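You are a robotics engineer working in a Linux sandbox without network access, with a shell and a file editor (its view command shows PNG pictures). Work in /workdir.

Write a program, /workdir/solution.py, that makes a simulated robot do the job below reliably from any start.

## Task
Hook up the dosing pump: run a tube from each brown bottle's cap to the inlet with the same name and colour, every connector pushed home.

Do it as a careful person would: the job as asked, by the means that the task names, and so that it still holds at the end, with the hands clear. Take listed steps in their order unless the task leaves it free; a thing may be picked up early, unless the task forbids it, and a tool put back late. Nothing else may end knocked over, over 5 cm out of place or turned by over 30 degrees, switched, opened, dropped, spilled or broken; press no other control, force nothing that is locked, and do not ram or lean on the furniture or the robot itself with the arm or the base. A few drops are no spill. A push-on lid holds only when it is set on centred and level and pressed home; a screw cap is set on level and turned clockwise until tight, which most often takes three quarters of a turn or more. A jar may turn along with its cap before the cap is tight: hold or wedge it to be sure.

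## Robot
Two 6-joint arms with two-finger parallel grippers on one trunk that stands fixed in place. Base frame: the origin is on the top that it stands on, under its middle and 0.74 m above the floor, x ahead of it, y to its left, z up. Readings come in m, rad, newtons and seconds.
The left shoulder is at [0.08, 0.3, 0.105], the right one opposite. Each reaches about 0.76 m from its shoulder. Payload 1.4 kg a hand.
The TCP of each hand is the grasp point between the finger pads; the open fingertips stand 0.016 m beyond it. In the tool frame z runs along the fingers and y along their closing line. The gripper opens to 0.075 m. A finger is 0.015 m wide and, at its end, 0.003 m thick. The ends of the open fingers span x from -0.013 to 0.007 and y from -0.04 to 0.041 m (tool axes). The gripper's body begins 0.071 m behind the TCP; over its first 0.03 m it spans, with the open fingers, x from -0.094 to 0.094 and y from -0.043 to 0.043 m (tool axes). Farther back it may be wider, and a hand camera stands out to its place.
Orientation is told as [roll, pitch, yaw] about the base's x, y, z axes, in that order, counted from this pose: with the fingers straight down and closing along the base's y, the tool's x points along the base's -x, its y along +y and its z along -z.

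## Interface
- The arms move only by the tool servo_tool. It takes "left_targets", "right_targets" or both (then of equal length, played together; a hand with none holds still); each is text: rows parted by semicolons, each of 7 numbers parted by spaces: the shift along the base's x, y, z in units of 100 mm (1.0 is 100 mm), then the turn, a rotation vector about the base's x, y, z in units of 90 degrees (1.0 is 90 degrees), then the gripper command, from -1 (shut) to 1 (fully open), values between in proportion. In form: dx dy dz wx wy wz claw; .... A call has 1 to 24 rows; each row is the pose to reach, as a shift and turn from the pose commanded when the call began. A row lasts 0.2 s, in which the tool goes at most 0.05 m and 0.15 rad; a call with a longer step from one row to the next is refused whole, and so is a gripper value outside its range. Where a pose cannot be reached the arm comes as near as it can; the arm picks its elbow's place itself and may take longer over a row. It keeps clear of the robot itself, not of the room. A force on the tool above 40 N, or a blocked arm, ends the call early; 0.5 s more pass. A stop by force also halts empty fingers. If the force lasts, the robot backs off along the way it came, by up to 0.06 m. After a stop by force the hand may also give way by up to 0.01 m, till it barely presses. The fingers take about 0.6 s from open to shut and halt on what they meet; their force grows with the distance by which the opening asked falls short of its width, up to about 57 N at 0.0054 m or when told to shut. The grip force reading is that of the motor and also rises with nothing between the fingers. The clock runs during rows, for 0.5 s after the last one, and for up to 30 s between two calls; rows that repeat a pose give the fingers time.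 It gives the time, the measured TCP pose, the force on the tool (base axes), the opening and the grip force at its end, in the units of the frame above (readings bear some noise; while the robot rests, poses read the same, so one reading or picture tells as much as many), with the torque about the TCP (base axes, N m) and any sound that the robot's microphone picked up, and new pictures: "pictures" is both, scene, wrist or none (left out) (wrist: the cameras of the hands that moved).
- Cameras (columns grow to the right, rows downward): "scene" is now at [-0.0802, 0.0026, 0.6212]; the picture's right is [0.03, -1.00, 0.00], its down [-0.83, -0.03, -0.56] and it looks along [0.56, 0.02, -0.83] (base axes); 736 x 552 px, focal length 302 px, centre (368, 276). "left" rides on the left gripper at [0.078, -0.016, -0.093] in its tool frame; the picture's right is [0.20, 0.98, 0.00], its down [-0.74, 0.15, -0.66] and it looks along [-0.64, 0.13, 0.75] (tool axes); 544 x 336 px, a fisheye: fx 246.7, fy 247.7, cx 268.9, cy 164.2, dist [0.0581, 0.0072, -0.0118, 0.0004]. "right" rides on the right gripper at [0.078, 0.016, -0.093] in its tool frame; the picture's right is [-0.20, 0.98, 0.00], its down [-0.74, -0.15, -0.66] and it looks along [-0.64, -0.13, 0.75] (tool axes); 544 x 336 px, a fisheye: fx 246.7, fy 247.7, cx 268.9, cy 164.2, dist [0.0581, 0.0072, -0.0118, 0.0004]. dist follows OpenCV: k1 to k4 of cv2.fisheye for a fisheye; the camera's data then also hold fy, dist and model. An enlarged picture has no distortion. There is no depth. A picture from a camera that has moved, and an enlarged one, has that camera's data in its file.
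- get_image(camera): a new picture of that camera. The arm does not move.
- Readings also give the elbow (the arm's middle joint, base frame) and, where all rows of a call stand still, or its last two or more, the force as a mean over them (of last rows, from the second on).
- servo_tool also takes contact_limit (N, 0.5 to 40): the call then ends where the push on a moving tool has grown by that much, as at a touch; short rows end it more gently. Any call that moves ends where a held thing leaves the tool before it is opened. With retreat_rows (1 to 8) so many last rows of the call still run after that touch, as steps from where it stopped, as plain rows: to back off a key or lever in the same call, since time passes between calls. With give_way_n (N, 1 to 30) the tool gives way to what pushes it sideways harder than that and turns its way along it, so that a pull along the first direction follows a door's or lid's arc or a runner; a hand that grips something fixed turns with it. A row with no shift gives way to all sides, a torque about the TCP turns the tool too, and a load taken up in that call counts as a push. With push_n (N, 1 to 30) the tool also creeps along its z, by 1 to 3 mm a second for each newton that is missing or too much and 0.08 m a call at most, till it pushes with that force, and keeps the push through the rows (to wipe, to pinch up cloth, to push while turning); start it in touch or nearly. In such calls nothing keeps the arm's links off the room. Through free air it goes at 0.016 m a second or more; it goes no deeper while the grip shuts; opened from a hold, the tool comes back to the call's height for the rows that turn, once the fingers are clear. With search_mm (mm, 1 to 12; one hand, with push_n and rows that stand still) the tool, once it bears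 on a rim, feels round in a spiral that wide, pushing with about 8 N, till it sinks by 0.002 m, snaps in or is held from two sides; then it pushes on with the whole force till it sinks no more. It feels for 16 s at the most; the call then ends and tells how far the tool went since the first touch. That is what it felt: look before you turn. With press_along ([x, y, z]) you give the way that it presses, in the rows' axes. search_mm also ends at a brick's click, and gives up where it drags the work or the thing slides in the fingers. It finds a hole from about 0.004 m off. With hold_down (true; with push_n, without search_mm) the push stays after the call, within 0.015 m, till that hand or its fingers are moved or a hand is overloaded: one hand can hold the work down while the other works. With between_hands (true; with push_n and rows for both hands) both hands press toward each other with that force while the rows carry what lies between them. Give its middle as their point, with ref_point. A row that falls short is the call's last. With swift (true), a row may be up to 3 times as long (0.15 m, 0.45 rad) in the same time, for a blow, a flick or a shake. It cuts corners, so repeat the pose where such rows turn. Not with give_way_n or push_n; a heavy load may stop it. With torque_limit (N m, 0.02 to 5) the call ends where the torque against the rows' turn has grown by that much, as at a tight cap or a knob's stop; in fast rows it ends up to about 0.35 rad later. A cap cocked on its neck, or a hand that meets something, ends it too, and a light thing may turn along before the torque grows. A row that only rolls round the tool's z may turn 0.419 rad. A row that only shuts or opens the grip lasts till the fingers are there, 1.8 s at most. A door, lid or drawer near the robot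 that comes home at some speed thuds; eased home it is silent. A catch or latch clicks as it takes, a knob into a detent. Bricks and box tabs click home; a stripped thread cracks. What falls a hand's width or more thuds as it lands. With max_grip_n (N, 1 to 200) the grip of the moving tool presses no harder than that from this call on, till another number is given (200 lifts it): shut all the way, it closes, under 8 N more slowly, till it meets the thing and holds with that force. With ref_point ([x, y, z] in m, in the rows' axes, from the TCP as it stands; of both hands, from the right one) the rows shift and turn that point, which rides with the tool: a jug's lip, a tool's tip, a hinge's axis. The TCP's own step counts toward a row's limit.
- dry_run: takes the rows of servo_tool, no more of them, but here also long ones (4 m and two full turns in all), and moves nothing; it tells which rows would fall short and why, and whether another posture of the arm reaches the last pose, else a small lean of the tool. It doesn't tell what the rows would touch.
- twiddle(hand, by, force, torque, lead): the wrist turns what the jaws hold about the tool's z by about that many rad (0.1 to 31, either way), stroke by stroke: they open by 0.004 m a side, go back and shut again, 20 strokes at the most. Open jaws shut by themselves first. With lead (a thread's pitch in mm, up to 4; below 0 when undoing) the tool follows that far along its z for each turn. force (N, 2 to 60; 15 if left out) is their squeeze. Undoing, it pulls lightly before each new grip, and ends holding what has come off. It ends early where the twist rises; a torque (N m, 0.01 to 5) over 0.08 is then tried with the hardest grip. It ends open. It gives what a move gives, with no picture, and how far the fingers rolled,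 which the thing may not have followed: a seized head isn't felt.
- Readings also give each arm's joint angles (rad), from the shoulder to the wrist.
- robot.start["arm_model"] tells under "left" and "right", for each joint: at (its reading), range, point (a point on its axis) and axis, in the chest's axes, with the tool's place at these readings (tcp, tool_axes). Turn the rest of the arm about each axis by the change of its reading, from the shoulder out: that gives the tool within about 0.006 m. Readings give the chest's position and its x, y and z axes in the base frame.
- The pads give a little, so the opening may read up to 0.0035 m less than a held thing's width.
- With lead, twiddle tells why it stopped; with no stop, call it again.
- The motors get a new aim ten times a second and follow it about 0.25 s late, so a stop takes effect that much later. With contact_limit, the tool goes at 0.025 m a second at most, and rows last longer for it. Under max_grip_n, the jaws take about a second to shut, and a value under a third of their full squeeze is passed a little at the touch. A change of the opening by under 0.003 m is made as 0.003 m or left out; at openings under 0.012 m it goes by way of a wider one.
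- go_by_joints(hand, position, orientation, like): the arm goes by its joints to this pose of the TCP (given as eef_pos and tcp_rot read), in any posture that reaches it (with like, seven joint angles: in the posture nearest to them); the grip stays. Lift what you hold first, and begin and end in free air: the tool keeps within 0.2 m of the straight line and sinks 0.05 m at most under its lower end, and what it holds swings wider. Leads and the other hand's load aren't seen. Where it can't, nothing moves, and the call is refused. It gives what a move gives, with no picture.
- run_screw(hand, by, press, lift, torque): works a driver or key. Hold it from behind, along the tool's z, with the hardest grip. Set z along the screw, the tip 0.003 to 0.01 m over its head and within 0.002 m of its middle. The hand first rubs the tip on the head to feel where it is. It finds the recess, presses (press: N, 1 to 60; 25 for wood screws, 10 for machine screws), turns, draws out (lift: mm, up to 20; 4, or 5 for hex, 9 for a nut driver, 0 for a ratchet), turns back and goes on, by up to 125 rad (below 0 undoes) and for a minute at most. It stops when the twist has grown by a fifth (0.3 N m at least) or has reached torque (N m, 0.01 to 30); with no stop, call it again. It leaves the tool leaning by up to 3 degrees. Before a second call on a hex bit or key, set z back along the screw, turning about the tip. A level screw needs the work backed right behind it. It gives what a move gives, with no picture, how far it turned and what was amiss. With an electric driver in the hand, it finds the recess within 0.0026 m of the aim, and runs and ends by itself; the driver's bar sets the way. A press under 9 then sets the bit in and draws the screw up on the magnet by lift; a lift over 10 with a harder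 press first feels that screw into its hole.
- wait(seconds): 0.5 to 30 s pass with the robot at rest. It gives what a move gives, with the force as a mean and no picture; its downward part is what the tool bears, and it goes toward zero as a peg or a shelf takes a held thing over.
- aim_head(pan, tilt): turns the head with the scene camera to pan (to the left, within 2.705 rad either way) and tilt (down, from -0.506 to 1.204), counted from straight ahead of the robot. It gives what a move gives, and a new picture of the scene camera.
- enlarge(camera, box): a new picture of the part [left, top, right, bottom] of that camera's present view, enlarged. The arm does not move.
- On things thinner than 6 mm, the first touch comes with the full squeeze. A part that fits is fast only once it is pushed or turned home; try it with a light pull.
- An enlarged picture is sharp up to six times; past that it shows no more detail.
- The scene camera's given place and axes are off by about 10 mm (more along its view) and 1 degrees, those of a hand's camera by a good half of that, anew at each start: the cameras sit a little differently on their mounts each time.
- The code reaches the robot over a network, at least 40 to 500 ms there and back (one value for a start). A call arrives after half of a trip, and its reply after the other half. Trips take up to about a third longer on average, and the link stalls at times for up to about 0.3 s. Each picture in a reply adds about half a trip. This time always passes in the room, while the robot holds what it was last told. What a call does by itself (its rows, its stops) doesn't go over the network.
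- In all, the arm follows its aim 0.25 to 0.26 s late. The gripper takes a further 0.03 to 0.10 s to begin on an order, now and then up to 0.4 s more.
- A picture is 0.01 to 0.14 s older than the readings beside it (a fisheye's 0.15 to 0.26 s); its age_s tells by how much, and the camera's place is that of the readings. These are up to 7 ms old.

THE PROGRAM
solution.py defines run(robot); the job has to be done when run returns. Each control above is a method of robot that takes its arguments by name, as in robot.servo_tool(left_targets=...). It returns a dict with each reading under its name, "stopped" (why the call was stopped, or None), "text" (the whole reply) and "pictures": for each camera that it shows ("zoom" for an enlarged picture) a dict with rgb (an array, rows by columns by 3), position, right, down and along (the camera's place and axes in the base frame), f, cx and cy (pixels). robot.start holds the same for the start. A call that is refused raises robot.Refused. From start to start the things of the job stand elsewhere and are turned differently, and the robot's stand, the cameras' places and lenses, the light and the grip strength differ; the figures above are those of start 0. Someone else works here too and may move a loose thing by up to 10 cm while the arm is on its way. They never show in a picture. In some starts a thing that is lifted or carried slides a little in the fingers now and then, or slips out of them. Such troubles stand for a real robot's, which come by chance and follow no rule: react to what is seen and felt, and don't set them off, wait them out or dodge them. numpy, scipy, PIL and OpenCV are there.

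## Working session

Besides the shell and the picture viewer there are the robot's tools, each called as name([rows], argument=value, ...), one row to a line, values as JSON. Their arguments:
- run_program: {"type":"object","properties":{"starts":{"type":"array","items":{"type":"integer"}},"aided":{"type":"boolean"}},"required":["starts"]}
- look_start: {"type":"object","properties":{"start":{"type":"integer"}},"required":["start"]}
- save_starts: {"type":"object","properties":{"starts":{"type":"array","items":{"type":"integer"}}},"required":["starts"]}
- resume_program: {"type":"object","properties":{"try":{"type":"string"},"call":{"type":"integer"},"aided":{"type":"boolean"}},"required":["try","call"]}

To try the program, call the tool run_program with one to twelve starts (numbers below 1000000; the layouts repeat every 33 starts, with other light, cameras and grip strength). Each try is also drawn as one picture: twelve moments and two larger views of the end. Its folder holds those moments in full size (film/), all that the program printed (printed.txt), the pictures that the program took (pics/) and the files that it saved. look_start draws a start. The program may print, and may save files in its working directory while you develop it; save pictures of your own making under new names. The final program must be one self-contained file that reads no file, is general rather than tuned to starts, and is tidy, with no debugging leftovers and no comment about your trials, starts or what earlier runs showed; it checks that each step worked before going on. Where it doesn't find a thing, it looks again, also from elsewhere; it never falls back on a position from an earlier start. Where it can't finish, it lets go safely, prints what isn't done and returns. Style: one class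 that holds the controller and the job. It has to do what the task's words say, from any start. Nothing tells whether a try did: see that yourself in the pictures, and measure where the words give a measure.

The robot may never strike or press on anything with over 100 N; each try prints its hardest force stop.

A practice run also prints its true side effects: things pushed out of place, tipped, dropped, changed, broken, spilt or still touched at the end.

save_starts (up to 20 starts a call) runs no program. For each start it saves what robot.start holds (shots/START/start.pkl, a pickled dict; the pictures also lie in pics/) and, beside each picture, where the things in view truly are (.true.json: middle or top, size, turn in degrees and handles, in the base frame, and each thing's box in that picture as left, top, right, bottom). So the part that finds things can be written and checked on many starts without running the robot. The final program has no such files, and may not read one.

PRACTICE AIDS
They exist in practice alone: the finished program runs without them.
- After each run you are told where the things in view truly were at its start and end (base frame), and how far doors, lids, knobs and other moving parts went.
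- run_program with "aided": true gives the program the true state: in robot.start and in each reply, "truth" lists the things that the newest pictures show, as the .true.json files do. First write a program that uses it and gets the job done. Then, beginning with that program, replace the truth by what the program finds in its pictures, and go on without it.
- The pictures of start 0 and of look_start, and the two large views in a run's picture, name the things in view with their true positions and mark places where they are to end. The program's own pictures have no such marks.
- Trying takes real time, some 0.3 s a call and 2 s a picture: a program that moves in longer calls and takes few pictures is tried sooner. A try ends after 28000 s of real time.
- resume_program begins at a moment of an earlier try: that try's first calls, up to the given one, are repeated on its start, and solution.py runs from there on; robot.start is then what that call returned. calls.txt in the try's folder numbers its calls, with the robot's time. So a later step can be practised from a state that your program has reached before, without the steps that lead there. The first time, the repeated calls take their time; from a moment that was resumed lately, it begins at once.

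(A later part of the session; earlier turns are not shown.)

```bash
cd /workdir && cat src/3_see.py src/4_see2.py
```

```text
    # ---------------------------------------------------------------- pictures

    @staticmethod
    def camera_of(picture, shift=0.0):
        return {"rgb": np.asarray(picture["rgb"], np.float32), "place": np.array(picture["position"]) + shift,
                "axes": np.array([picture["right"], picture["down"], picture["along"]]),
                "f": picture["f"], "centre": np.array([picture["cx"], picture["cy"]]) - 0.5}

    @staticmethod
    def in_tool_frame(cam, p, R):
        return dict(cam, place=R.T @ (cam["place"] - p), axes=cam["axes"] @ R)

    def zoom(self, name, cam, pixel, half):
        """An enlarged picture about a pixel, kept within the camera's view."""
        size = np.array(cam["rgb"].shape[1::-1])
        half = np.minimum(half, size / 2)
        pixel = np.clip(pixel, half, size - half)
        box = [int(x) for x in np.r_[pixel - half, pixel + half]]
        return self.call("enlarge", camera=name, box=box)["pictures"]["zoom"]

    def head_view(self, y):
        """The head's view of the bench about this y."""
        centre = np.array([0.29, y, 0.03])
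        half = 0.27 * self.head["f"] / np.linalg.norm(centre - self.head["place"])
        return self.camera_of(self.zoom("scene", self.head, self.project(self.head, centre), [half, 0.75 * half]))

    def hand_view(self, hand, place, span):
        """The hand camera's view of what lies within `span` of a place."""
        p, R = self.pose(hand)
        mount = self.mount[hand]
        d = mount["axes"] @ (R.T @ (place - p) - mount["place"] - self.lens[hand])
        aside = np.hypot(d[0], d[1]) + 1e-9
        angle = np.arctan2(aside, d[2])
        pixel = mount["centre"] + mount["f"] * angle * (1 + 0.06 * angle**2) * d[:2] / aside
        half = max(45.0, mount["f"] * np.arctan(span / np.linalg.norm(d)))
        return self.camera_of(self.zoom(hand, mount, pixel, [half, half]), R @ self.lens[hand])

    @staticmethod
    def project(cam, points):
        d = (points - cam["place"]) @ cam["axes"].T
        return cam["centre"] + cam["f"] * d[..., :2] / d[..., 2:]

    @staticmethod
    def rays(cam, pixels):
        d = (pixels - cam["centre"]) / cam["f"]
        return d @ cam["axes"][:2] + cam["axes"][2]

    def on_level(self, cam, pixels, height):
        ray = self.rays(cam, pixels)
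        return cam["place"] + ray * (height - cam["place"][2]) / ray[..., 2:]

    @staticmethod
    def sample(image, pixels):
        where = [pixels[..., 1], pixels[..., 0]]
        if image.ndim == 2:
            return ndimage.map_coordinates(image, where, order=1, mode="nearest")
        return np.stack([ndimage.map_coordinates(image[..., k], where, order=1, mode="nearest")
                         for k in range(image.shape[2])], -1)

    @staticmethod
    def chroma(rgb):
        """Hue and saturation as one complex number."""
        r, g, b = np.moveaxis(rgb, -1, 0)
        return (r - (g + b) / 2 + 0.866j * (g - b)) / (rgb.max(-1) + 10)

    @staticmethod
    def circle(count):
        angle = np.arange(count) * 2 * np.pi / count
        return np.c_[np.cos(angle), np.sin(angle), 0 * angle]

    def sharpen(self, rgb, points, normals):
        """Moves points along their normals to where the colour changes most steeply."""
        steps = np.linspace(-3, 3, 13)
        for _ in range(2):
            profile = self.sample(rgb, points[:, None] + steps[:, None] * normals[:, None])
            change = (np.diff(profile, axis=1) ** 2).sum(-1) + 1e-9
            points = points + normals * ((change @ (steps[1:] + steps[:-1]) / 2) / change.sum(1))[:, None]
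        return points

    # ---------------------------------------------------------------- seeing connectors

    def blue_blobs(self, cam, least):
        """The outlines of the connector-blue patches, with the picture's blueness."""
        rgb = cv2.GaussianBlur(cam["rgb"], (0, 0), 0.8)
        rgb = rgb / self.cast(rgb)
        blue = rgb[..., 2] - rgb[..., :2].max(-1)
        mask = ((blue > 0.3 * (rgb[..., 2] + 20)) & (rgb[..., 0] < rgb[..., 1] + 0.25 * blue + 4)).astype(np.uint8)
        mask = cv2.morphologyEx(mask, cv2.MORPH_CLOSE, np.ones((3, 3), np.uint8))
        blobs = []
        for contour in cv2.findContours(mask, cv2.RETR_EXTERNAL, cv2.CHAIN_APPROX_NONE)[0]:
            if cv2.contourArea(contour) < least:
                continue
            points = contour[:, 0].astype(float)
            along = np.roll(points, -3, 0) - np.roll(points, 3, 0)
            normals = np.c_[-along[:, 1], along[:, 0]] / (np.linalg.norm(along, axis=1)[:, None] + 1e-9)
            inside = ((points > 1) & (points < np.array(mask.shape[::-1]) - 2)).all(1)
            every = max(1, len(points) // 250)
            edge = self.sharpen(rgb, points[inside][::every], normals[inside][::every])
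            blobs.append({"edge": edge, "moments": cv2.moments(contour), "cut": not inside.all()})
        return blobs

    def cast(self, rgb):
        """The colour cast, from the bright and nearly grey parts."""
        pixels = rgb[::4, ::4].reshape(-1, 3)
        grey = pixels[(np.abs(self.chroma(pixels)) < 0.25) & (pixels.min(1) > 90) & (pixels.max(1) < 252)]
        if len(grey) < 100:
            return np.ones(3, np.float32)
        colour = np.median(grey, 0)
        return colour / colour.mean()

    def outline_gap(self, cam, middle, axis, pixels):
        """How far (m) each pixel lies outside the silhouette of a connector in this pose."""
        u = self.unit(np.cross(axis, middle - cam["place"]))
        ring = self.circle(24)[:, :2] @ np.array([u, np.cross(axis, u)])
        gaps = []
        for part in CONNECTOR:
            points = np.concatenate([middle + s * axis + r * ring for s, r in part])
            sides = ConvexHull(self.project(cam, points)).equations
            gaps.append((pixels @ sides[:, :2].T + sides[:, 2]).max(1))
        return np.min(gaps, 0) * np.linalg.norm(middle - cam["place"]) / cam["f"]

    def fit_connector(self, cam, edge, middle, axis, prior, grains):
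        """Fits a connector to edge pixels, from coarse to fine; returns its pose and the gaps."""
        for grain in grains:
            u = self.unit(np.cross(axis, middle - cam["place"]))
            across = np.array([u, np.cross(axis, u)])

            def pose(x):
                return middle + x[:3] * 1e-3, self.unit(axis + x[3:] @ across * 0.05)

            def misfit(x):
                gap = self.outline_gap(cam, *pose(x), edge) / grain
                return np.r_[np.sign(gap) * np.sqrt(np.log1p(gap**2) * 60 / len(edge)), prior(*pose(x))]

            middle, axis = pose(least_squares(misfit, np.zeros(5), diff_step=None, max_nfev=15).x)
        return middle, axis, self.outline_gap(cam, middle, axis, edge)

    def lying_connectors(self, cam, level, slack):
        """All connectors that lie about level at a height that is known within `slack`."""
        found = []
        size = cam["f"] / np.linalg.norm(self.on_level(cam, cam["centre"], level) - cam["place"])
        for blob in self.blue_blobs(cam, 70e-6 * size**2):
            if blob["cut"]:
                continue
            m = blob["moments"]
            pixel = np.array([m["m10"], m["m01"]]) / m["m00"]
            if self.rays(cam, pixel)[2] > -0.3:
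                continue
            flat = self.on_level(cam, blob["edge"], level)
            middle = self.on_level(cam, pixel, level)
            axis = np.linalg.svd(flat - middle, full_matrices=False)[2][0]
            if not 0.02 < np.ptp(flat @ axis) < 0.056:
                continue
            grain = max(0.00025, 0.5 / size)
            fits = [self.fit_connector(cam, blob["edge"], middle, sign * axis,
                                       lambda c, a: [(c[2] - level) / slack, a[2] / 0.04], (3 * grain, grain))
                    for sign in (1, -1)]
            middle, axis, gap = min(fits, key=lambda fit: np.log1p((fit[2] / grain) ** 2).mean())
            found.append({"middle": middle, "axis": axis, "fit": (np.abs(gap) < 2 * grain).mean()})
        return found

    # ---------------------------------------------------------------- seeing sockets

    def sockets_in(self, cam, level):
        """Dark holes in the middle of a coloured cap, or of a white disc on a coloured label."""
        rgb = cam["rgb"] / self.cast(cam["rgb"])
        bright = rgb.max(-1)
        size = cam["f"] / np.linalg.norm(self.on_level(cam, cam["centre"], level) - cam["place"])
        core = cv2.GaussianBlur(bright, (0, 0), 0.0009 * size)
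        dip = core / (cv2.GaussianBlur(bright, (0, 0), 0.005 * size) + 1)
        lowest = ndimage.minimum_filter(dip, int(0.008 * size) + 1)
        ring = self.circle(32)
        found = []
        for v, u in zip(*np.nonzero((dip == lowest) & (dip < 0.75))):
            pixel = np.array([u, v], float)
            if self.rays(cam, pixel)[2] > -0.3:
                continue
            place = self.on_level(cam, pixel, level)
            near, far = (self.sample(rgb, self.project(cam, place + r * ring)) for r in (0.0065, 0.0148))
            colours = self.chroma(far)
            colour = np.median(colours.real) + 1j * np.median(colours.imag)
            even = (np.abs(colours - colour) < 0.35 * abs(colour)).mean()
            contrast = core[v, u] / (np.percentile(near.max(1), 20) + 1)
            if abs(colour) > 0.3 and even > 0.6 and contrast < 0.7:
                kind = "inlet" if np.median(np.abs(self.chroma(near))) < 0.5 * abs(colour) else "cap"
                found.append({"kind": kind, "pixel": pixel, "hue": np.angle(colour), "score": even - contrast})
        return found

    def fit_hole(self, cam, pixel, level):
        """The middle and the axis of the hole at this pixel, from its dark ellipse."""
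        middle, normal = self.on_level(cam, pixel, level), UP
        grey = cv2.GaussianBlur(cam["rgb"].mean(-1), (0, 0), 0.7)
        spokes = self.circle(64)
        outward = self.project(cam, middle + HOLE_RADIUS * spokes) - pixel
        steps = np.linspace(0.3, 1.7, 57)
        profile = self.sample(grey, pixel + steps[:, None] * outward[:, None])
        dark = np.median(profile[:, :6])
        lit = profile > (dark + np.median(profile.max(1))) / 2
        edge = (pixel + steps[lit.argmax(1)][:, None] * outward)[lit.any(1)]
        if len(edge) < 30:
            return None
        edge = self.sharpen(grey[..., None], edge, (outward / np.linalg.norm(outward, axis=1)[:, None])[lit.any(1)])
        rays = self.rays(cam, edge)

        def gaps(x):
            c, n = middle + x[:3] * 1e-3, self.unit(normal + np.r_[x[3:], 0] * 0.1)
            hits = cam["place"] + rays * ((c - cam["place"]) @ n / (rays @ n))[:, None]
            return (np.linalg.norm(hits - c, axis=1) - HOLE_RADIUS) / 4e-5

        x = least_squares(lambda x: np.r_[gaps(x), x[3:]], np.zeros(5), loss="soft_l1").x
        x = least_squares(lambda x: np.r_[gaps(x), x[3:]], x, loss="cauchy").x
        if (np.abs(gaps(x)) < 2.5).sum() < 36:
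            return None
        return middle + x[:3] * 1e-3, self.unit(normal + np.r_[x[3:], 0] * 0.1)

    # ---------------------------------------------------------------- seeing the hand

    def lens_shift(self, cam, p, R, width):
        """Where the hand's camera truly sits, from where it shows the two open fingertips."""
        place = R.T @ (cam["place"] - p)
        rgb = cv2.GaussianBlur(cam["rgb"], (0, 0), 1.0)
        grey = rgb.max(-1)
        seen, true = [], []
        for side in (-1, 1):
            corner = np.array([0.006, side * (width / 2 + 0.0015), 0.016])
            xs, ys = np.meshgrid(np.arange(-0.02, 0.016, 1e-4), np.arange(-0.02, 0.02, 2e-4), indexing="ij")
            points = corner + np.stack([xs, ys, 0 * xs], -1)
            patch = self.sample(grey, self.project(cam, p + points @ R.T))
            dark, bright = np.percentile(patch, [3, 70])
            labels = ndimage.label(ndimage.binary_opening(patch < 0.6 * dark + 0.4 * bright, np.ones((3, 3))))[0]
            if bright < 1.6 * dark or not labels[0].any():
                return None
            rows, columns = np.nonzero(labels == np.bincount(labels[0][labels[0] > 0]).argmax())
            top = rows >= rows.max() - 5
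            if rows.max() > len(xs) - 3 or np.ptp(columns[top]) > 25:
                return None
            seen.append([points[rows.max(), 0, 0], points[0, columns[top], 1].mean(), corner[2]])
            true.append(corner)
        seen, true = np.array(seen) - place, np.array(true)
        scale = (true[1, 1] - true[0, 1]) / (seen[1, 1] - seen[0, 1])
        shift = true.mean(0) - scale * seen.mean(0) - place
        return shift if np.linalg.norm(shift) < 0.02 and abs(seen[0, 0] - seen[1, 0]) < 0.003 else None

    def held_connector(self, cam):
        """The middle and the spigot's direction of the connector between the fingers (all in the tool frame)."""
        grip = self.project(cam, np.array([0.003, 0.0, 0.013]))
        blobs = [blob for blob in self.blue_blobs(cam, 100)
                 if len(blob["edge"]) and np.linalg.norm(blob["edge"] - grip, axis=1).min() < 0.08 * cam["f"]]
        if not blobs:
            return None
        edge = np.concatenate([blob["edge"] for blob in blobs])
        rays = self.rays(cam, edge)
        at_tips = cam["place"] + rays * (FINGER_CORNER[2] - cam["place"][2]) / rays[:, 2:]
        behind_finger = (at_tips[:, 1] * np.sign(cam["place"][1]) > 0.0) & (at_tips[:, 0] < FINGER_CORNER[0] + 0.001)
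        edge = edge[(np.abs(at_tips[:, 1]) < 0.011) & ~behind_finger]
        if len(edge) < 40:
            return None

        def misfit(gap, grain):
            return np.log1p((gap / grain) ** 2).sum()

        fits = []
        for angle in (0.1, 0.4, 0.7, 1.05):
            axis = np.array([np.sin(angle), 0.0, np.cos(angle)])
            middle = min((np.array([x, 0.0, 0.014]) for x in np.arange(-0.01, 0.0121, 0.001)),
                         key=lambda c: misfit(self.outline_gap(cam, c, axis, edge), 7e-4))
            fits.append(self.fit_connector(cam, edge, middle, axis,
                                           lambda c, a: [c[1] / 0.001, a[1] / 0.05, (c[2] - 0.014) / 0.004],
                                           (6e-4, 2e-4, 1e-4)))
        middle, axis, gap = min(fits, key=lambda fit: misfit(fit[2], 1e-4))
        return {"middle": middle, "axis": axis, "fit": (np.abs(gap) < 0.0002).mean()}
```

```bash
cd /workdir && cat src/5_survey.py src/6_pick.py
```

```text
    # ---------------------------------------------------------------- surveying

    @staticmethod
    def hue_gap(a, b):
        return abs((a["hue"] - b["hue"] + np.pi) % (2 * np.pi) - np.pi)

    def find_sockets(self):
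        """Finds the four caps and the four inlets, and pairs them by their colours."""
        for pan, tilt in ((0.0, 1.0), (0.1, 1.1), (-0.1, 0.9), (0.0, 1.2)):
            self.head = self.camera_of(self.call("aim_head", pan=pan, tilt=tilt)["pictures"]["scene"])
            seen = []
            for cam in map(self.head_view, (0.24, -0.2)):
                seen += [dict(s, place=self.on_level(cam, s["pixel"], SOCKET_HEIGHT[s["kind"]]), plugged=False)
                         for s in self.sockets_in(cam, 0.09)]
            found = {"cap": [], "inlet": []}
            for socket in sorted(seen, key=lambda s: -s["score"]):
                same = found[socket["kind"]]
                if len(same) < 4 and all(np.linalg.norm(socket["place"] - s["place"]) > 0.02 for s in same):
                    same.append(socket)
            caps, inlets = (sorted(found[kind], key=lambda s: -s["place"][1]) for kind in ("cap", "inlet"))
            if len(caps) + len(inlets) < 8 or np.ptp([s["place"][0] for s in caps + inlets]) > 0.06:
                continue
            gaps = np.array([[self.hue_gap(cap, inlet) for inlet in inlets] for cap in caps])
            match = linear_sum_assignment(gaps)
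            if gaps[match].max() < 0.35:
                self.sockets = caps + inlets
                self.pairs = [(caps[i], inlets[k]) for i, k in zip(*match)]
                return
        raise RuntimeError("the caps and the inlets were not all found")

    def map_bench(self):
        """Sets up what the hands keep clear of, as (middle, direction, half sizes, rounding, top)."""
        caps, inlets = (np.array([s["place"] * FLAT for s in self.sockets if s["kind"] == kind])
                        for kind in ("cap", "inlet"))
        self.row, self.middle = caps[:, 0].mean(), inlets[:, 1].mean()
        across = self.unit(inlets[0] - inlets[-1])
        front = np.cross(across, UP)
        self.obstacles = [(inlets.mean(0) + 0.007 * front, across, (0.108, 0.05), 0.0, 0.079),
                          (inlets.mean(0) + 0.04 * front, across, (0.098, 0.035), 0.0, 0.062)]
        for rack, outer, side in ((caps[:2], caps[0], 1), (caps[2:], caps[3], -1)):
            self.obstacles.append((rack.mean(0), LEFT, (0.087, RACK_HALF_DEPTH), 0.0, 0.03))
            self.obstacles.append((outer + side * 0.447 * LEFT, LEFT, (0.3, 0.5), 0.0, 0.1))
        for cap in caps:
            self.obstacles += [(cap, LEFT, (0.0, 0.0), 0.032, 0.075), (cap, LEFT, (0.0, 0.0), 0.02, 0.104)]

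    def survey(self, ys=(0.24, -0.2)):
        """Notes where connectors lie about these y; returns those that lie where none lay before."""
        seen, kept = [], self.lying
        for cam in map(self.head_view, ys):
            plugs = self.project(cam, np.array([s["place"] + 0.005 * UP for s in self.sockets]))
            for connector in self.lying_connectors(cam, BARREL_RADIUS, 0.0005):
                pixel = self.project(cam, connector["middle"])
                if (connector["fit"] > 0.4 and np.linalg.norm(plugs - pixel, axis=1).min() > 0.035 * cam["f"]
                        and self.nearest(seen, connector["middle"])[1] > 0.008):
                    seen.append(connector)
        moved = [c for c in seen if self.nearest(kept, c["middle"])[1] > 0.008 and c["fit"] > 0.5]
        self.lying = seen + [c for c in kept if min(abs(c["middle"][1] - y) for y in ys) > 0.24
                             and self.nearest(seen, c["middle"])[1] > 0.008]
        return moved

    @staticmethod
    def nearest(connectors, place):
        """The connector nearest to a place in plan, and how far off it is."""
        gaps = [np.linalg.norm((c["middle"] - place)[:2]) for c in connectors]
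        return (connectors[int(np.argmin(gaps))], min(gaps)) if gaps else (None, np.inf)

    def calibrate_lens(self, hand):
        for ahead, aside in ((0.16, 0.15), (0.18, 0.12), (0.14, 0.2), (0.17, 0.08), (0.19, 0.18)):
            place = np.array([self.row + ahead, self.middle + aside * SIDE[hand], 0.07])
            self.go({hand: [self.upright(hand, place + z * UP, SIDE[hand] * LEFT) for z in (0.05, 0.0)]}, rest=1)
            cam = self.hand_view(hand, self.where(hand, FINGER_CORNER), 0.056)
            shift = self.lens_shift(cam, *self.pose(hand), self.now[hand + "_width"])
            if shift is not None:
                self.lens[hand] = shift
                return
        raise RuntimeError(f"the {hand} hand's camera does not show its fingertips")

    def sight(self, hand, socket, guess, span):
        """The hole of a socket and its axis, as this hand sees them near the guess."""
        cam = self.hand_view(hand, guess, span)
        fellows = [s for s in self.sockets if s["kind"] == socket["kind"]]
        for seen in sorted(self.sockets_in(cam, guess[2]), key=lambda s: -s["score"]):
            place = self.on_level(cam, seen["pixel"], guess[2])
            if (seen["kind"] == socket["kind"] and min(fellows, key=lambda s: self.hue_gap(s, seen)) is socket
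                    and np.linalg.norm(place - guess) < span):
                hole = self.fit_hole(cam, seen["pixel"], guess[2])
                if hole and abs(hole[0][2] - guess[2]) < 0.4 * span and hole[1][2] > 0.98:
                    return hole
        return None

    def find_lane(self, hand):
        """Locates this hand's rack by its own camera and the bench before it by touch."""
        caps = [s for s in self.sockets if s["kind"] == "cap" and (s["place"][1] - self.middle) * SIDE[hand] > 0]
        gap = np.mean([s["place"] for s in caps], 0)
        self.opening[hand] = 0.0
        for offset in ((0.04, 0.0, 0.055), (0.03, 0.015, 0.07), (0.06, -0.015, 0.05)):
            self.go({hand: [self.upright(hand, gap + [0.12, 0.0, 0.05], -AHEAD),
                            self.upright(hand, gap + offset, -AHEAD)]}, rest=1)
            holes = [self.sight(hand, s, s["place"], 0.055) for s in caps]
            if all(holes):
                break
        else:
            raise RuntimeError(f"the {hand} hand does not see its bottles")
        self.bias[hand] = np.mean([hole[0] for hole in holes], 0) - gap
        lane = gap * FLAT + [RACK_HALF_DEPTH, 0.016 * SIDE[hand], 0.0]
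        spots = [lane + [x, y, 0.0] for x in np.arange(0.09, 0.14, 0.011) for y in (0.0, -0.02, 0.02)]
        spots.sort(key=lambda spot: -min(self.nearest(self.lying, spot)[1], 0.04))
        spots = spots[0], next(s for s in spots if abs(s[0] - spots[0][0]) > 0.01)
        self.go({hand: [self.upright(hand, spots[0] + self.bias[hand] + 0.14 * UP, -AHEAD)]})
        heights = []
        for spot in spots:
            self.go({hand: [self.upright(hand, spot + self.bias[hand] + 0.04 * UP, -AHEAD)]})
            if self.shift(hand, -0.045 * UP, pace=0.25, contact_limit=3):
                heights.append(self.where(hand, FINGER_APEX)[2])
            self.shift(hand, 0.025 * UP)
        if not heights:
            raise RuntimeError(f"the {hand} hand does not feel the bench")
        self.bias[hand][2] = min(heights)
        self.lane[hand] = lane + self.bias[hand]

    # ---------------------------------------------------------------- taking a tube

    def connector_axes(self, connector):
        axis = self.unit(connector["axis"] * FLAT)
        return np.c_[axis, np.cross(UP, axis), UP]

    def grasp_pose(self, connector, grasp):
        """Where the fingertips meet the bench for a grasp, and the tool's axes."""
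        axes = self.connector_axes(connector)
        return connector["middle"] + axes @ grasp["apex"], axes @ grasp["axes"]

    def best_grasp(self, hand, connector, proper=True):
        """The grasp with the most room. Only a proper one leaves the connector fit to be swung round."""
        styles = [(PICK_ANGLE, 1, 0.0, True)]
        if not proper:
            styles += [(np.pi / 2, way, roll, False) for way in (1, -1) for roll in (0.0, 0.12, -0.12)]
        others = [c for c in self.lying if np.linalg.norm((c["middle"] - connector["middle"])[:2]) > 0.008]
        bodies = np.reshape([c["middle"] + s * c["axis"] for c in others for s in (-0.008, 0.0, 0.008)], (-1, 3))
        options = []
        for angle, way, roll, fit in styles:
            for yaw in (0.0, 0.2, -0.2, 0.4, -0.4):
                grasp = {"axes": self.turn(yaw * UP) @ self.turn(roll * AHEAD) @ self.grip_axes(way * AHEAD, UP, angle),
                         "apex": -BARREL_RADIUS * UP - (0.004 * (AHEAD + self.heading(yaw)) if fit else 0.0),
                         "way": way, "proper": fit, "opening": 0.02 + 0.015 * abs(yaw)}
                place, R = self.grasp_pose(connector, grasp)
                p = place - R @ FINGER_APEX
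                if self.joint_room(self.joints_for(hand, p + self.bias[hand] + 0.01 * UP, R)) < 0.02:
                    continue
                room = self.clearance(hand, p, R, grasp["opening"])
                tips = [place + R @ [x, side * (grasp["opening"] / 2 + 0.0015), 0]
                        for x in (-0.005, 0.008) for side in (-1, 1)]
                crowd = min(np.linalg.norm((bodies - tip)[:, :2], axis=1).min(initial=0.012) for tip in tips)
                if room > (0.003 if fit else -0.001):
                    options.append(dict(grasp, score=min(room, 0.012) + crowd - 0.006 * abs(yaw) - 0.05 * abs(roll)
                                        - (0.0 if fit else 0.02)))
        return max(options, key=lambda option: option["score"], default=None)

    def recognise(self, hand, connector, seen):
        """Which of the connectors that a hand sees is this one of the head's, going by all of them."""
        def misfit(candidate):
            offset = (candidate["middle"] - connector["middle"]) * FLAT
            turned = np.linalg.norm(np.cross(candidate["axis"], connector["axis"]))
            rest = sum(min(self.nearest(self.lying, c["middle"] - offset)[1] / 0.005, 2.0) ** 2 for c in seen)
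            return (np.linalg.norm(offset - self.bias[hand] * FLAT) / 0.012) ** 2 + (turned / 0.2) ** 2 + rest

        near = [c for c in seen if self.nearest([c], connector["middle"] + self.bias[hand])[1] < 0.03]
        return min(near, key=misfit, default=None)

    def pick(self, hand, connector, proper=True):
        """Takes a connector from the bench."""
        grasp = self.best_grasp(hand, connector, proper)
        place, R = self.grasp_pose(connector, grasp)
        self.opening[hand] = 0.035
        self.go({hand: [self.reach(hand, place + self.bias[hand] + z * UP, R, FINGER_APEX) for z in (0.14, 0.07)]},
                rest=1)
        level = BARREL_RADIUS + self.bias[hand][2]
        cam = self.hand_view(hand, connector["middle"] + self.bias[hand], 0.06)
        seen = self.recognise(hand, connector, [c for c in self.lying_connectors(cam, level, 0.005) if c["fit"] > 0.5])
        grasp = seen and self.best_grasp(hand, dict(connector, axis=seen["axis"]), proper)
        if not grasp:
            self.say("the connector is not where it was seen")
            return False
        self.opening[hand] = grasp["opening"]
        for height in (0.03, 0.016):
            place, R = self.grasp_pose(seen, grasp)
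            self.settle(hand, place + height * UP, R, FINGER_APEX, 0.002)
            cam = self.hand_view(hand, seen["middle"], 0.03)
            closer, gap = self.nearest([c for c in self.lying_connectors(cam, seen["middle"][2], 0.004)
                                        if c["fit"] > 0.6 and c["axis"] @ seen["axis"] > 0.8], seen["middle"])
            if gap < 0.012:
                seen = closer
        place, R = self.grasp_pose(seen, grasp)
        self.settle(hand, place + 0.012 * UP, R, FINGER_APEX)
        self.go({hand: [self.reach(hand, place - 0.015 * UP, R, FINGER_APEX)]}, pace=0.2, contact_limit=3)
        self.opening[hand] = 0.015
        self.shift(hand, -0.002 * UP, rest=1)
        self.grip(hand, 0.0, max_grip_n=200)
        self.lying = [c for c in self.lying if c is not connector]
        if not 0.008 < self.now[hand + "_width"] < 0.0128:
            self.say(f"the {hand} hand did not get hold of one barrel")
            self.let_go(hand)
            return False
        self.held[hand] = {"way": grasp["way"], "proper": grasp["proper"], "swung": False}
        self.shift(hand, 0.04 * UP, pace=0.5)
        return self.holds(hand)

    def let_go(self, hand):
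        self.held[hand] = None
        self.grip(hand, 0.028)
        self.shift(hand, 0.04 * UP, pace=0.5)
        self.rise([hand])

    def carrying(self, hand, y, height):
        """Joints for holding a connector over the open bench with its tube toward the middle."""
        place = np.array([self.row + 0.16, y, height]) + self.bias[hand]
        return self.reach(hand, place, self.grip_axes(self.held[hand]["way"] * SIDE[hand] * LEFT, UP, 1.3))

    def put_down(self, hand, y):
        """Lays the held connector on a free spot about this y, its spigot outward."""
        self.make_room(hand, y)
        spots = [np.array([self.row + x, y + aside, 0.0]) for x in (0.15, 0.17, 0.13, 0.19) for aside in (0, -0.03, 0.03)]
        spot = max(spots, key=lambda s: min(self.nearest(self.lying, s)[1], 0.05)) + self.bias[hand]
        R = self.grip_axes(self.held[hand]["way"] * SIDE[hand] * LEFT, UP, 1.3)
        self.go({hand: [self.reach(hand, spot + z * UP, R) for z in (0.12, 0.05)]}, pace=0.6)
        self.shift(hand, -0.05 * UP, pace=0.25, contact_limit=3)
        self.let_go(hand)

    def lay_out(self, hand):
        """Hoists a tube by one end till it hangs free, and lays its other end out for the other hand."""
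        side, path = SIDE[hand], []
        beyond = [c["middle"][0] for c in self.lying if (c["middle"][1] - self.middle) * side < 0]
        x = max(self.row + np.arange(0.14, 0.2, 0.01), key=lambda x: np.abs(np.subtract(beyond, x)).min(initial=0.03))
        for aside, height, pitch in ((0.2, 0.2, 1.2), (0.15, 0.32, 0.8), (0.08, 0.42, 0.35), (0.02, 0.52, 0.0),
                                     (-0.1, 0.52, 0.0), (-0.08, 0.44, 0.2), (0.04, 0.36, 0.6), (0.18, 0.28, 0.9)):
            place = np.array([x, self.middle + side * aside, height]) + self.bias[hand]
            out = self.unit((place - self.arm_base(hand)) * FLAT)
            fingers, outward = np.cos(pitch) * out - np.sin(pitch) * UP, side * np.cross(UP, out)
            path.append(self.reach(hand, place + 0.05 * outward,
                                   self.grip_axes(fingers, self.held[hand]["way"] * outward, 0.0)))
        if not self.go({hand: path[:5]}, pace=0.7):
            self.call("wait", seconds=2.0)
            self.go({hand: path[5:] + [self.carrying(hand, self.middle + side * 0.32, 0.17)]}, pace=0.5)

    def find_other_end(self, hand, afresh):
        """The connector that follows when this hand draws on its tube, where the other hand can take it."""
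        other, side = OTHER[hand], SIDE[hand]
        self.park([other])
        outward = np.clip((self.where(hand)[1] - self.bias[hand][1] - self.middle) * side + 0.01, 0.15, 0.34)
        self.go({hand: [self.carrying(hand, self.middle + side * outward, 0.15)]}, pace=0.6)
        for attempt in range(6):
            if not self.holds(hand):
                break
            moved = self.survey([self.middle - side * 0.2])
            if len(moved) == 1 and self.best_grasp(other, moved[0]) and (attempt or not afresh):
                return moved[0]
            if attempt % 2 == 0:
                self.lay_out(hand)
            else:
                self.shift(hand, 0.03 * side * LEFT + 0.02 * UP, pace=0.5)
        return None

    def share_a_tube(self):
        """Whether the hands hold the two ends of one tube: it comes taut when they part."""
        self.rise(HANDS)
        self.go({hand: [self.carrying(hand, self.middle + SIDE[hand] * (TUBE_SPAN / 2 - 0.04), 0.15)]
                 for hand in HANDS}, pace=0.6)
        taut = self.shift("left", 0.12 * LEFT, pace=0.25, contact_limit=3)
        span = np.linalg.norm(self.where("left") - self.where("right"))
        self.shift("left", -0.07 * LEFT)
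        return bool(taut) and span > TUBE_SPAN - 0.06

    def inspect(self, hand):
        """Measures how the connector sits in the fingers."""
        cam = self.hand_view(hand, self.where(hand, np.array([0.003, 0.0, 0.016])), 0.026)
        seen = self.held_connector(self.in_tool_frame(cam, *self.pose(hand)))
        if not seen or seen["fit"] < 0.5:
            return False
        self.held[hand].update(seen, tip=seen["middle"] + SPIGOT_TIP * seen["axis"],
                               angle=np.arctan2(seen["axis"][0], seen["axis"][2]))
        return True
```

```bash
cd /workdir && cat src/7_plug.py src/8_job.py; cat dev.py mk.py lg.sh
```

```text
    # ---------------------------------------------------------------- swinging a connector round

    def wanted_angle(self, hand, socket):
        """Close to its base an arm has room only for a spigot that points nearly along the fingers."""
        distance = np.linalg.norm((socket["place"] - self.arm_base(hand))[:2])
        return np.radians(np.interp(distance, (0.115, 0.16, 0.22), (9, 16, 20)))

    def swing(self, hand, lean):
        """Draws the spigot against the rack in a loose grip, so that the connector turns in the fingers."""
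        other, wall = OTHER[hand], self.lane[hand] + 0.018 * UP
        self.rise(HANDS)
        goals = {hand: [self.reach(hand, wall + [0.07, 0.0, 0.1], FINGERS_DOWN, FINGER_CORNER)]}
        if self.held[other]:
            goals[other] = [self.standby(other, wall[1])]
        self.go(goals, pace=0.7)
        self.go({hand: [self.reach(hand, wall + [0.04, 0.0, 0.04], FINGERS_DOWN, FINGER_CORNER)]})
        self.settle(hand, wall + 0.035 * AHEAD, FINGERS_DOWN, FINGER_CORNER)
        if not self.holds(hand):
            return
        self.go({hand: [self.reach(hand, wall - 0.01 * AHEAD, FINGERS_DOWN, FINGER_CORNER)]},
                pace=0.25, contact_limit=3)
        met = self.where(hand, FINGER_CORNER)[0]
        self.grip(hand, 0.0, max_grip_n=1)
        aim, height = self.joints(hand), wall[2]
        steps = [(3, 0.0), (5, 0.0)] + [(5, a) for a in np.linspace(0, lean, 1 + int(np.ceil(lean / 0.16)))[1:]]
        for count, (force, angle) in enumerate(steps + [(2, lean)]):
            corner = self.where(hand, FINGER_CORNER)
            height += 0.7 * (wall[2] + min(count, 2) * 0.001 - corner[2])
            R = self.turn(angle * LEFT) @ FINGERS_DOWN
            q = self.joints_for(hand, np.array([max(corner[0], met - 0.02), wall[1], height]) - R @ FINGER_CORNER, R)
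            q = q + self.yielding(hand, q, FINGER_CORNER + 0.003 * UP, -force * AHEAD)
            regrip = {"max_grip_n": 200} if count == len(steps) else {}
            self.play({hand: [aim, q]}, pace=0.5, rest=3, **regrip)
            aim = q
        self.play({hand: [aim, self.reach(hand, wall + [0.05, 0.0, 0.03], FINGERS_DOWN, FINGER_CORNER)]}, pace=0.7)
        self.go({hand: [self.reach(hand, wall + [0.08, 0.0, 0.08], FINGERS_DOWN, FINGER_CORNER)]}, rest=1)

    # ---------------------------------------------------------------- plugging in

    def plug_axes(self, hand, azimuth, normal):
        """Tool axes that point the held spigot into a hole, with the camera toward this azimuth."""
        axis = self.held[hand]["axis"]
        across = self.unit(np.cross(axis, AHEAD))
        beside = self.unit(np.cross(-normal, self.heading(azimuth)))
        return np.c_[-normal, beside, np.cross(-normal, beside)] @ np.array([axis, across, np.cross(axis, across)])

    def plug_azimuth(self, hand, socket):
        """The way to face that leaves the joints, the bench and the robot itself the most room for the push."""
        tip, options = self.held[hand]["tip"], []
        for azimuth in np.radians(np.arange(120, 241, 10)):
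            R = self.plug_axes(hand, azimuth, UP)
            p = socket["place"] - 0.009 * UP - R @ tip
            q = self.joints_for(hand, p + self.bias[hand] + 0.012 * UP, R)
            if self.joint_room(q) > -0.1:
                loaded = q + self.yielding(hand, q, tip, -26 * UP)
                room = self.clearance(hand, p + 0.012 * UP, R, 0.03)
                score = (min(self.joint_room(q), 0.2) + 10 * min(room, 0.012)
                         - 2 * np.linalg.norm(self.chain(hand, loaded)[0] - p) - 0.03 * abs(azimuth - np.pi))
                options.append((score, azimuth, q, loaded))
        options.sort(key=lambda option: -option[0])
        for _, azimuth, q, loaded in options:
            track = [self.chain(hand, x)[:2] for x in (*np.linspace(self.joints(hand), q, 5), loaded)]
            text = self.call("dry_run", **{hand + "_targets": self.rows(hand, track)})["text"]
            if not re.search(r"short: row [\d, ]*5", text):
                return azimuth
        return options[0][1] if options else None

    def press(self, hand, aim, R, force):
        """One step toward pressing the spigot down with this force, the tool kept at R; returns the new command."""
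        J = self.jacobian(hand, self.joints(hand), self.held[hand]["tip"])
        twist = np.r_[0, 0, 0, 0.7 * self.turn_of(R @ self.pose(hand)[1].T)]
        step = (1.1 * J[:3].T @ (self.force(hand) - force * UP) / JOINT_STIFFNESS
                + np.linalg.solve(J.T @ J + 1e-4 * np.eye(6), J.T @ twist))
        stopped = self.play({hand: [aim, aim + step]}, pace=0.35, rest=2)
        return self.joints(hand) if stopped else aim + step

    def align(self, hand, socket, azimuth):
        """Brings the spigot right over the hole, looking again as it comes nearer."""
        hole, normal = socket["place"] + self.bias[hand], UP
        for gap, span in ((0.045, 0.045), (0.018, 0.028), (0.006, 0.025)):
            self.settle(hand, hole + gap * normal, self.plug_axes(hand, azimuth, normal), self.held[hand]["tip"],
                        max(0.0007, gap / 10))
            if not self.holds(hand) or (span > 0.04 and not self.inspect(hand)):
                return None
            seen = self.sight(hand, socket, hole, span)
            if seen and (span > 0.04 or np.linalg.norm(seen[0] - hole) < 0.3 * span):
                hole, normal = seen[0], self.unit(normal + seen[1] * (1 if span > 0.04 else 3))
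            elif gap > 0.01:
                self.say(f"the {hand} hand does not see the hole")
                return None
        R = self.plug_axes(hand, azimuth, normal)
        self.settle(hand, hole + 0.003 * normal, R, self.held[hand]["tip"], 0.0006)
        return hole, R

    def push_home(self, hand, hole, R):
        """Pushes the spigot in with growing force until it snaps."""
        tip = self.held[hand]["tip"]
        self.sounds = ""
        aim = self.reach(hand, hole - 0.005 * UP, R, tip)
        self.go({hand: [aim]}, pace=0.1, rest=1)
        aim = self.press(hand, aim, R, 5)
        if self.where(hand, tip)[2] > hole[2] - 0.0035:
            self.go({hand: []}, rest=4, push_n=8, search_mm=3, press_along=[0, 0, -1])
            aim = self.joints(hand) + self.yielding(hand, self.joints(hand), tip, -self.force(hand))
        if self.where(hand, tip)[2] < hole[2] - 0.003:
            for force in (8, 13, 17, 20, 23, 26, 29):
                if "snap" in self.sounds or not self.holds(hand):
                    break
                aim = self.press(hand, aim, R, force)
        for force in (0.5 * self.force(hand)[2], 0.0):
            if self.holds(hand):
                aim = self.press(hand, aim, R, force)
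        return "snap" in self.sounds

    def plug(self, hand, socket):
        """Plugs the held connector into a socket and draws the hand back."""
        other, azimuth = OTHER[hand], self.plug_azimuth(hand, socket)
        if azimuth is None:
            return
        R, tip = self.plug_axes(hand, azimuth, UP), self.held[hand]["tip"]
        above = [self.reach(hand, socket["place"] + self.bias[hand] + offset, R, tip)
                 for offset in ([0.09, 0.0, 0.08], [0.02, 0.0, 0.07])]
        self.rise(HANDS)
        if self.held[other]:
            self.go({other: [self.standby(other, socket["place"][1])], hand: above[:1]}, pace=0.7)
        else:
            self.park([other])
        self.go({hand: above}, pace=0.7)
        aligned = self.align(hand, socket, azimuth)
        if aligned and self.push_home(hand, *aligned):
            socket["plugged"] = True
            self.obstacles.append((socket["place"], LEFT, (0.0, 0.0), BARREL_RADIUS, socket["place"][2] + 0.03))
            self.held[hand] = None
            self.grip(hand, 0.03)
        self.shift(hand, 0.025 * UP, pace=0.4)
        self.go({hand: above[::-1]}, pace=0.7)

    # ---------------------------------------------------------------- the job

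    def misses_near(self, connector):
        return sum(np.linalg.norm(c["middle"] - connector["middle"]) < 0.02 for c in self.misses)

    def take_first_end(self):
        """Takes an end of a free tube, one near the bottles if there is room for the hand."""
        self.park(HANDS)
        self.survey()
        for proper in (True, False):
            options = [(grasp["score"] - 0.05 * c["middle"][0] - 0.02 * self.misses_near(c), hand, c)
                       for c in self.lying for hand in HANDS if (c["middle"][1] - self.middle) * SIDE[hand] > -0.05
                       for grasp in [self.best_grasp(hand, c, proper)] if grasp]
            if options:
                _, hand, connector = max(options, key=lambda option: option[0])
                if not self.pick(hand, connector, proper):
                    self.misses.append(connector)
                return
        raise RuntimeError("no free tube is within reach")

    def take_second_end(self, hand):
        holder = self.held[OTHER[hand]]
        connector = self.find_other_end(OTHER[hand], afresh=holder.pop("missed", False))
        if not (connector and self.pick(hand, connector)):
            holder["missed"] = True
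        elif not self.share_a_tube():
            self.say("the hands do not hold the same tube")
            if self.holds(hand):
                self.put_down(hand, self.middle + 0.2 * SIDE[hand])

    def ready_connector(self, hand, socket):
        """Swings the held connector to the angle that its socket needs, or lays it down for a better grip."""
        held, wanted = self.held[hand], self.wanted_angle(hand, socket)
        lean = (np.radians(30) - wanted) / 0.84
        for attempt in range(3):
            self.swing(hand, min(lean, 0.6))
            if not (self.holds(hand) and self.inspect(hand)):
                break
            if held["angle"] < wanted + np.radians(5):
                held["swung"] = True
                return
            lean += min(held["angle"] - wanted, 0.15)
        if self.holds(hand):
            self.put_down(hand, self.middle + 0.2 * SIDE[hand])

    def step(self, ends):
        """Does the next thing that this pair of sockets needs, going by what the hands hold."""
        open_ends = [hand for hand, socket in ends.items() if not socket["plugged"]]
        empty = [hand for hand in open_ends if not self.holds(hand)]
        awry = [hand for hand in open_ends if self.held[hand] and not self.held[hand]["proper"]]
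        unready = [hand for hand in open_ends if self.held[hand] and not self.held[hand]["swung"]]
        if len(empty) == 2:
            self.take_first_end()
        elif awry:
            self.put_down(awry[0], self.middle + 0.2 * SIDE[awry[0]])
        elif empty and len(open_ends) == 2:
            self.take_second_end(empty[0])
        elif empty:
            raise RuntimeError("the loose end was dropped")
        elif unready:
            self.ready_connector(unready[0], ends[unready[0]])
        else:
            self.plug(open_ends[0], ends[open_ends[0]])

    def hook_up(self, cap, inlet):
        """Runs a tube from a cap to its inlet; the inlet comes first."""
        cap_hand = "left" if cap["place"][1] > inlet["place"][1] else "right"
        for _ in range(24):
            if cap["plugged"] and inlet["plugged"]:
                return
            self.step({OTHER[cap_hand]: inlet, cap_hand: cap})
        raise RuntimeError("a tube could not be hooked up")

    def prepare(self):
        self.park(HANDS)
        self.find_sockets()
        self.map_bench()
        self.survey()
        for hand in HANDS:
            self.calibrate_lens(hand)
            self.find_lane(hand)
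            self.park([hand])
        self.pairs.sort(key=lambda pair: (abs(pair[0]["place"][1] - self.middle) > 0.205, pair[0]["place"][1]))

    def finish(self):
        for hand in HANDS:
            if self.holds(hand):
                self.put_down(hand, self.middle + 0.2 * SIDE[hand])
        self.park(HANDS)
        missing = sum(not (cap["plugged"] and inlet["plugged"]) for cap, inlet in self.pairs) if self.pairs else 4
        self.say(f"not done: {missing} of the four tubes are not hooked up" if missing else "all tubes are hooked up")

    def run(self):
        try:
            self.prepare()
            for cap, inlet in self.pairs:
                self.hook_up(cap, inlet)
        except (RuntimeError, self.robot.Refused) as trouble:
            self.say(f"giving up: {trouble}")
        self.finish()


def run(robot):
    PumpHookup(robot).run()


# ================= development wrapper =================
import pickle, traceback, base64, time
np.set_printoptions(precision=4,suppress=True,linewidth=200)
ZOOMS=[]
STATE=None
STOP_AFTER=None
def mm(v): return '('+' '.join('%.1f'%(x*1e3) for x in v)+')'
class Dev(PumpHookup):
    n=0; truth=None; steps=0; depth=0
    def log(s,*a): print('%4d %5.0f'%(s.n,s.now['time']),*a,file=s.out,flush=True)
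    def say(s,m): s.log('SAY',m); print(m)
    def call(s,control,**k):
        r=super().call(control,**k)
        s.n+=1
        if control=='enlarge':
            h=k['camera']; ZOOMS.append(dict(n=s.n,h=h,pose=None if h=='scene' else s.pose(h),lens=s.lens.get(h),width=s.now.get(h+'_width'),caller=[f.name for f in traceback.extract_stack() if f.name in ('sight','inspect','pick','survey','calibrate_lens','find_sockets')][-1:],pic={a:b for a,b in r['pictures']['zoom'].items() if a!='rgb'},truth=r.get('truth')))
            pickle.dump(ZOOMS,open('zooms.pkl','wb'))
        if r.get('truth'): s.truth=r['truth']
        if r.get('stopped') and 'as much as was asked' not in r['stopped']: s.log('STOP',r['stopped'][:140])
        for l in r['text'].splitlines():
            if l.startswith('heard') or 'short' in l or 'first touch' in l: s.log('   TXT',l[:150])
        return r
    def tc(s,place):
        C=[t for t in s.truth or [] if t['name']=='tube connector']
        if not C: return ''
        t=min(C,key=lambda t:np.linalg.norm(np.array(t['centre'])-place)); return 'true %s yaw %s tilt %s'%(mm(t['centre']),t['yaw'],t['tilt'])
    def survey(s,*a):
        m=super().survey(*a); s.log('survey',' '.join('%s%s%d/%.1f'%('*' if any(c is x for x in m) else '',mm(c['middle'][:2]),np.degrees(np.arctan2(c['axis'][1],c['axis'][0])),c['fit']) for c in s.lying)); return m
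    def sight(s,hand,socket,guess,span):
        r=super().sight(hand,socket,guess,span); s.log('  sight',hand,socket['kind'],'guess',mm(guess),r and (mm(r[0]-guess),np.degrees(r[1][:2]).round(1))); return r
    def inspect(s,hand):
        r=super().inspect(hand); h=s.held[hand]; s.log('  inspect',hand,r,r and (mm(h['middle']),round(np.degrees(h['angle']),1),round(np.degrees(h['axis'][1]),1),round(h['fit'],2)),'w',s.now[hand+'_width']); return r
    def held_connector(s,cam):
        r=super().held_connector(cam)
        if not r or r['fit']<0.5: s.log('  poor held fit',r)
        return r
    def pick(s,hand,c,proper=True):
        g=s.best_grasp(hand,c,proper); s.log('pick',hand,mm(c['middle']),proper,'score %.4f open %.3f roll %.2f'%(g['score'],g['opening'],g['axes'][2,1]))
        r=super().pick(hand,c,proper); s.log('  ->',r,'w',s.now[hand+'_width']); return r
    def grasp_pose(s,c,g):
        s.gp=super().grasp_pose(c,g); return s.gp
    def grip(s,hand,opening,**k):
        if k.get('max_grip_n')==200: s.log('  closing; apex off',mm(s.where(hand,FINGER_APEX)-s.gp[0]),'z %.1f'%((s.where(hand,FINGER_APEX)[2]-s.bias[hand][2])*1e3),'F',s.force(hand))
        super().grip(hand,opening,**k)
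        if k.get('max_grip_n')==200 and not 0.008<s.now[hand+'_width']<0.0128:
            s.log('  bad width',s.now[hand+'_width'],s.now[hand+'_finger_force']); s.hand_view(hand,s.where(hand,FINGER_APEX),0.03)
    def play(s,paths,**k):
        r=super().play(paths,**k)
        if getattr(s,'swinging',None) and (k.get('rest')==3 or 'contact_limit' in k):
            h=s.swinging; s.log('    corner',mm(s.where(h,FINGER_CORNER)-s.lane[h]),'F',s.force(h),'w',s.now[h+'_width'])
        return r
    def swing(s,hand,lean):
        s.log('swing',hand,round(lean,2)); s.swinging=hand; super().swing(hand,lean); s.swinging=None
    def press(s,hand,aim,R,force):
        r=super().press(hand,aim,R,force)
        if s.held[hand]: s.log('    press %.0f'%force,'tip',mm(s.where(hand,s.held[hand]['tip'])-s.hole),'F',s.force(hand),'rot',np.degrees(s.turn_of(s.pose(hand)[1]@R.T)).round(1))
        return r
    def push_home(s,hand,hole,R):
        s.hole=hole; s.log('  over hole',mm(s.where(hand,s.held[hand]['tip'])-hole),'q',s.joints(hand).round(2),s.tc(hole)); return super().push_home(hand,hole,R)
    def plug_azimuth(s,hand,socket):
        r=super().plug_azimuth(hand,socket); s.log('plug',hand,socket['kind'],mm(socket['place']),'az',r and round(np.degrees(r))); return r
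    def lay_out(s,hand): s.log('lay_out',hand); super().lay_out(hand)
    def put_down(s,hand,y): s.log('put_down',hand); super().put_down(hand,y)
    def share_a_tube(s):
        s.sharing=True; r=super().share_a_tube(); s.sharing=False; s.log('share',r); return r
    def shift(s,hand,step,**k):
        r=super().shift(hand,step,**k)
        if getattr(s,'sharing',0) and 'contact_limit' in k: s.log('  span %.3f'%np.linalg.norm(s.where('left')-s.where('right')),s.force('left'),s.force('right'))
        return r
    def find_lane(s,hand):
        super().find_lane(hand); s.log('lane',hand,mm(s.lane[hand]),'bias',mm(s.bias[hand]),'lens',mm(s.lens[hand]))
    def prepare(s):
        if STATE: return
        super().prepare(); s.log('pairs',[(mm(c['place']),mm(i['place']),round(np.degrees(c['hue']))) for c,i in s.pairs])
    def step(s,ends):
        d={k:v for k,v in s.__dict__.items() if k not in('robot','now','out','truth')}
        small=lambda c:dict(c,rgb=np.broadcast_to(np.zeros(1,np.uint8),c['rgb'].shape).shape)
        d['mount']={h:small(c) for h,c in s.mount.items()}; d['head']=small(s.head)
        pickle.dump(d,open('state_%d.pkl'%s.n,'wb')); s.log('--- step',s.steps)
        if STOP_AFTER is not None and s.steps>=STOP_AFTER: raise KeyboardInterrupt
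        s.steps+=1
        super().step(ends)
def run(robot):
    if STATE:
        s=Dev.__new__(Dev); s.__dict__.update(pickle.loads(base64.b64decode(STATE))); s.robot=robot; s.now=robot.start
        for c in list(s.mount.values())+[s.head]: c['rgb']=np.zeros(c['rgb'],np.uint8)
    else: s=Dev(robot)
    s.out=open('log.txt','w')
    try: s.run()
    except KeyboardInterrupt: print('stopped early')
    except Exception: s.log(traceback.format_exc()); print('CRASH')
# usage: mk.py [final] [state=path] [stop=n] [extra=file]
import sys,glob,base64
a=dict((x.split('=')+[1])[:2] for x in sys.argv[1:])
s=''.join(open(f).read() for f in sorted(glob.glob('/workdir/src/[0-8]*.py')))
if 'final' not in a:
    d=open('/workdir/dev.py').read()
    if 'state' in a: d=d.replace('STATE=None','STATE=%r'%base64.b64encode(open(a['state'],'rb').read()).decode())
    if 'stop' in a: d=d.replace('STOP_AFTER=None','STOP_AFTER='+a['stop'])
    s+=d
    if 'extra' in a: s+=open(a['extra']).read()
open('/workdir/solution.py','w').write(s); compile(s,'solution.py','exec'); print('built',len(s.split('\n')))
#!/bin/bash
# lg.sh run-prefix [from-line]
cd /workdir; cut -c1-${W:-230} runs/$1*/log.txt | tail -n +${2:-1}
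```

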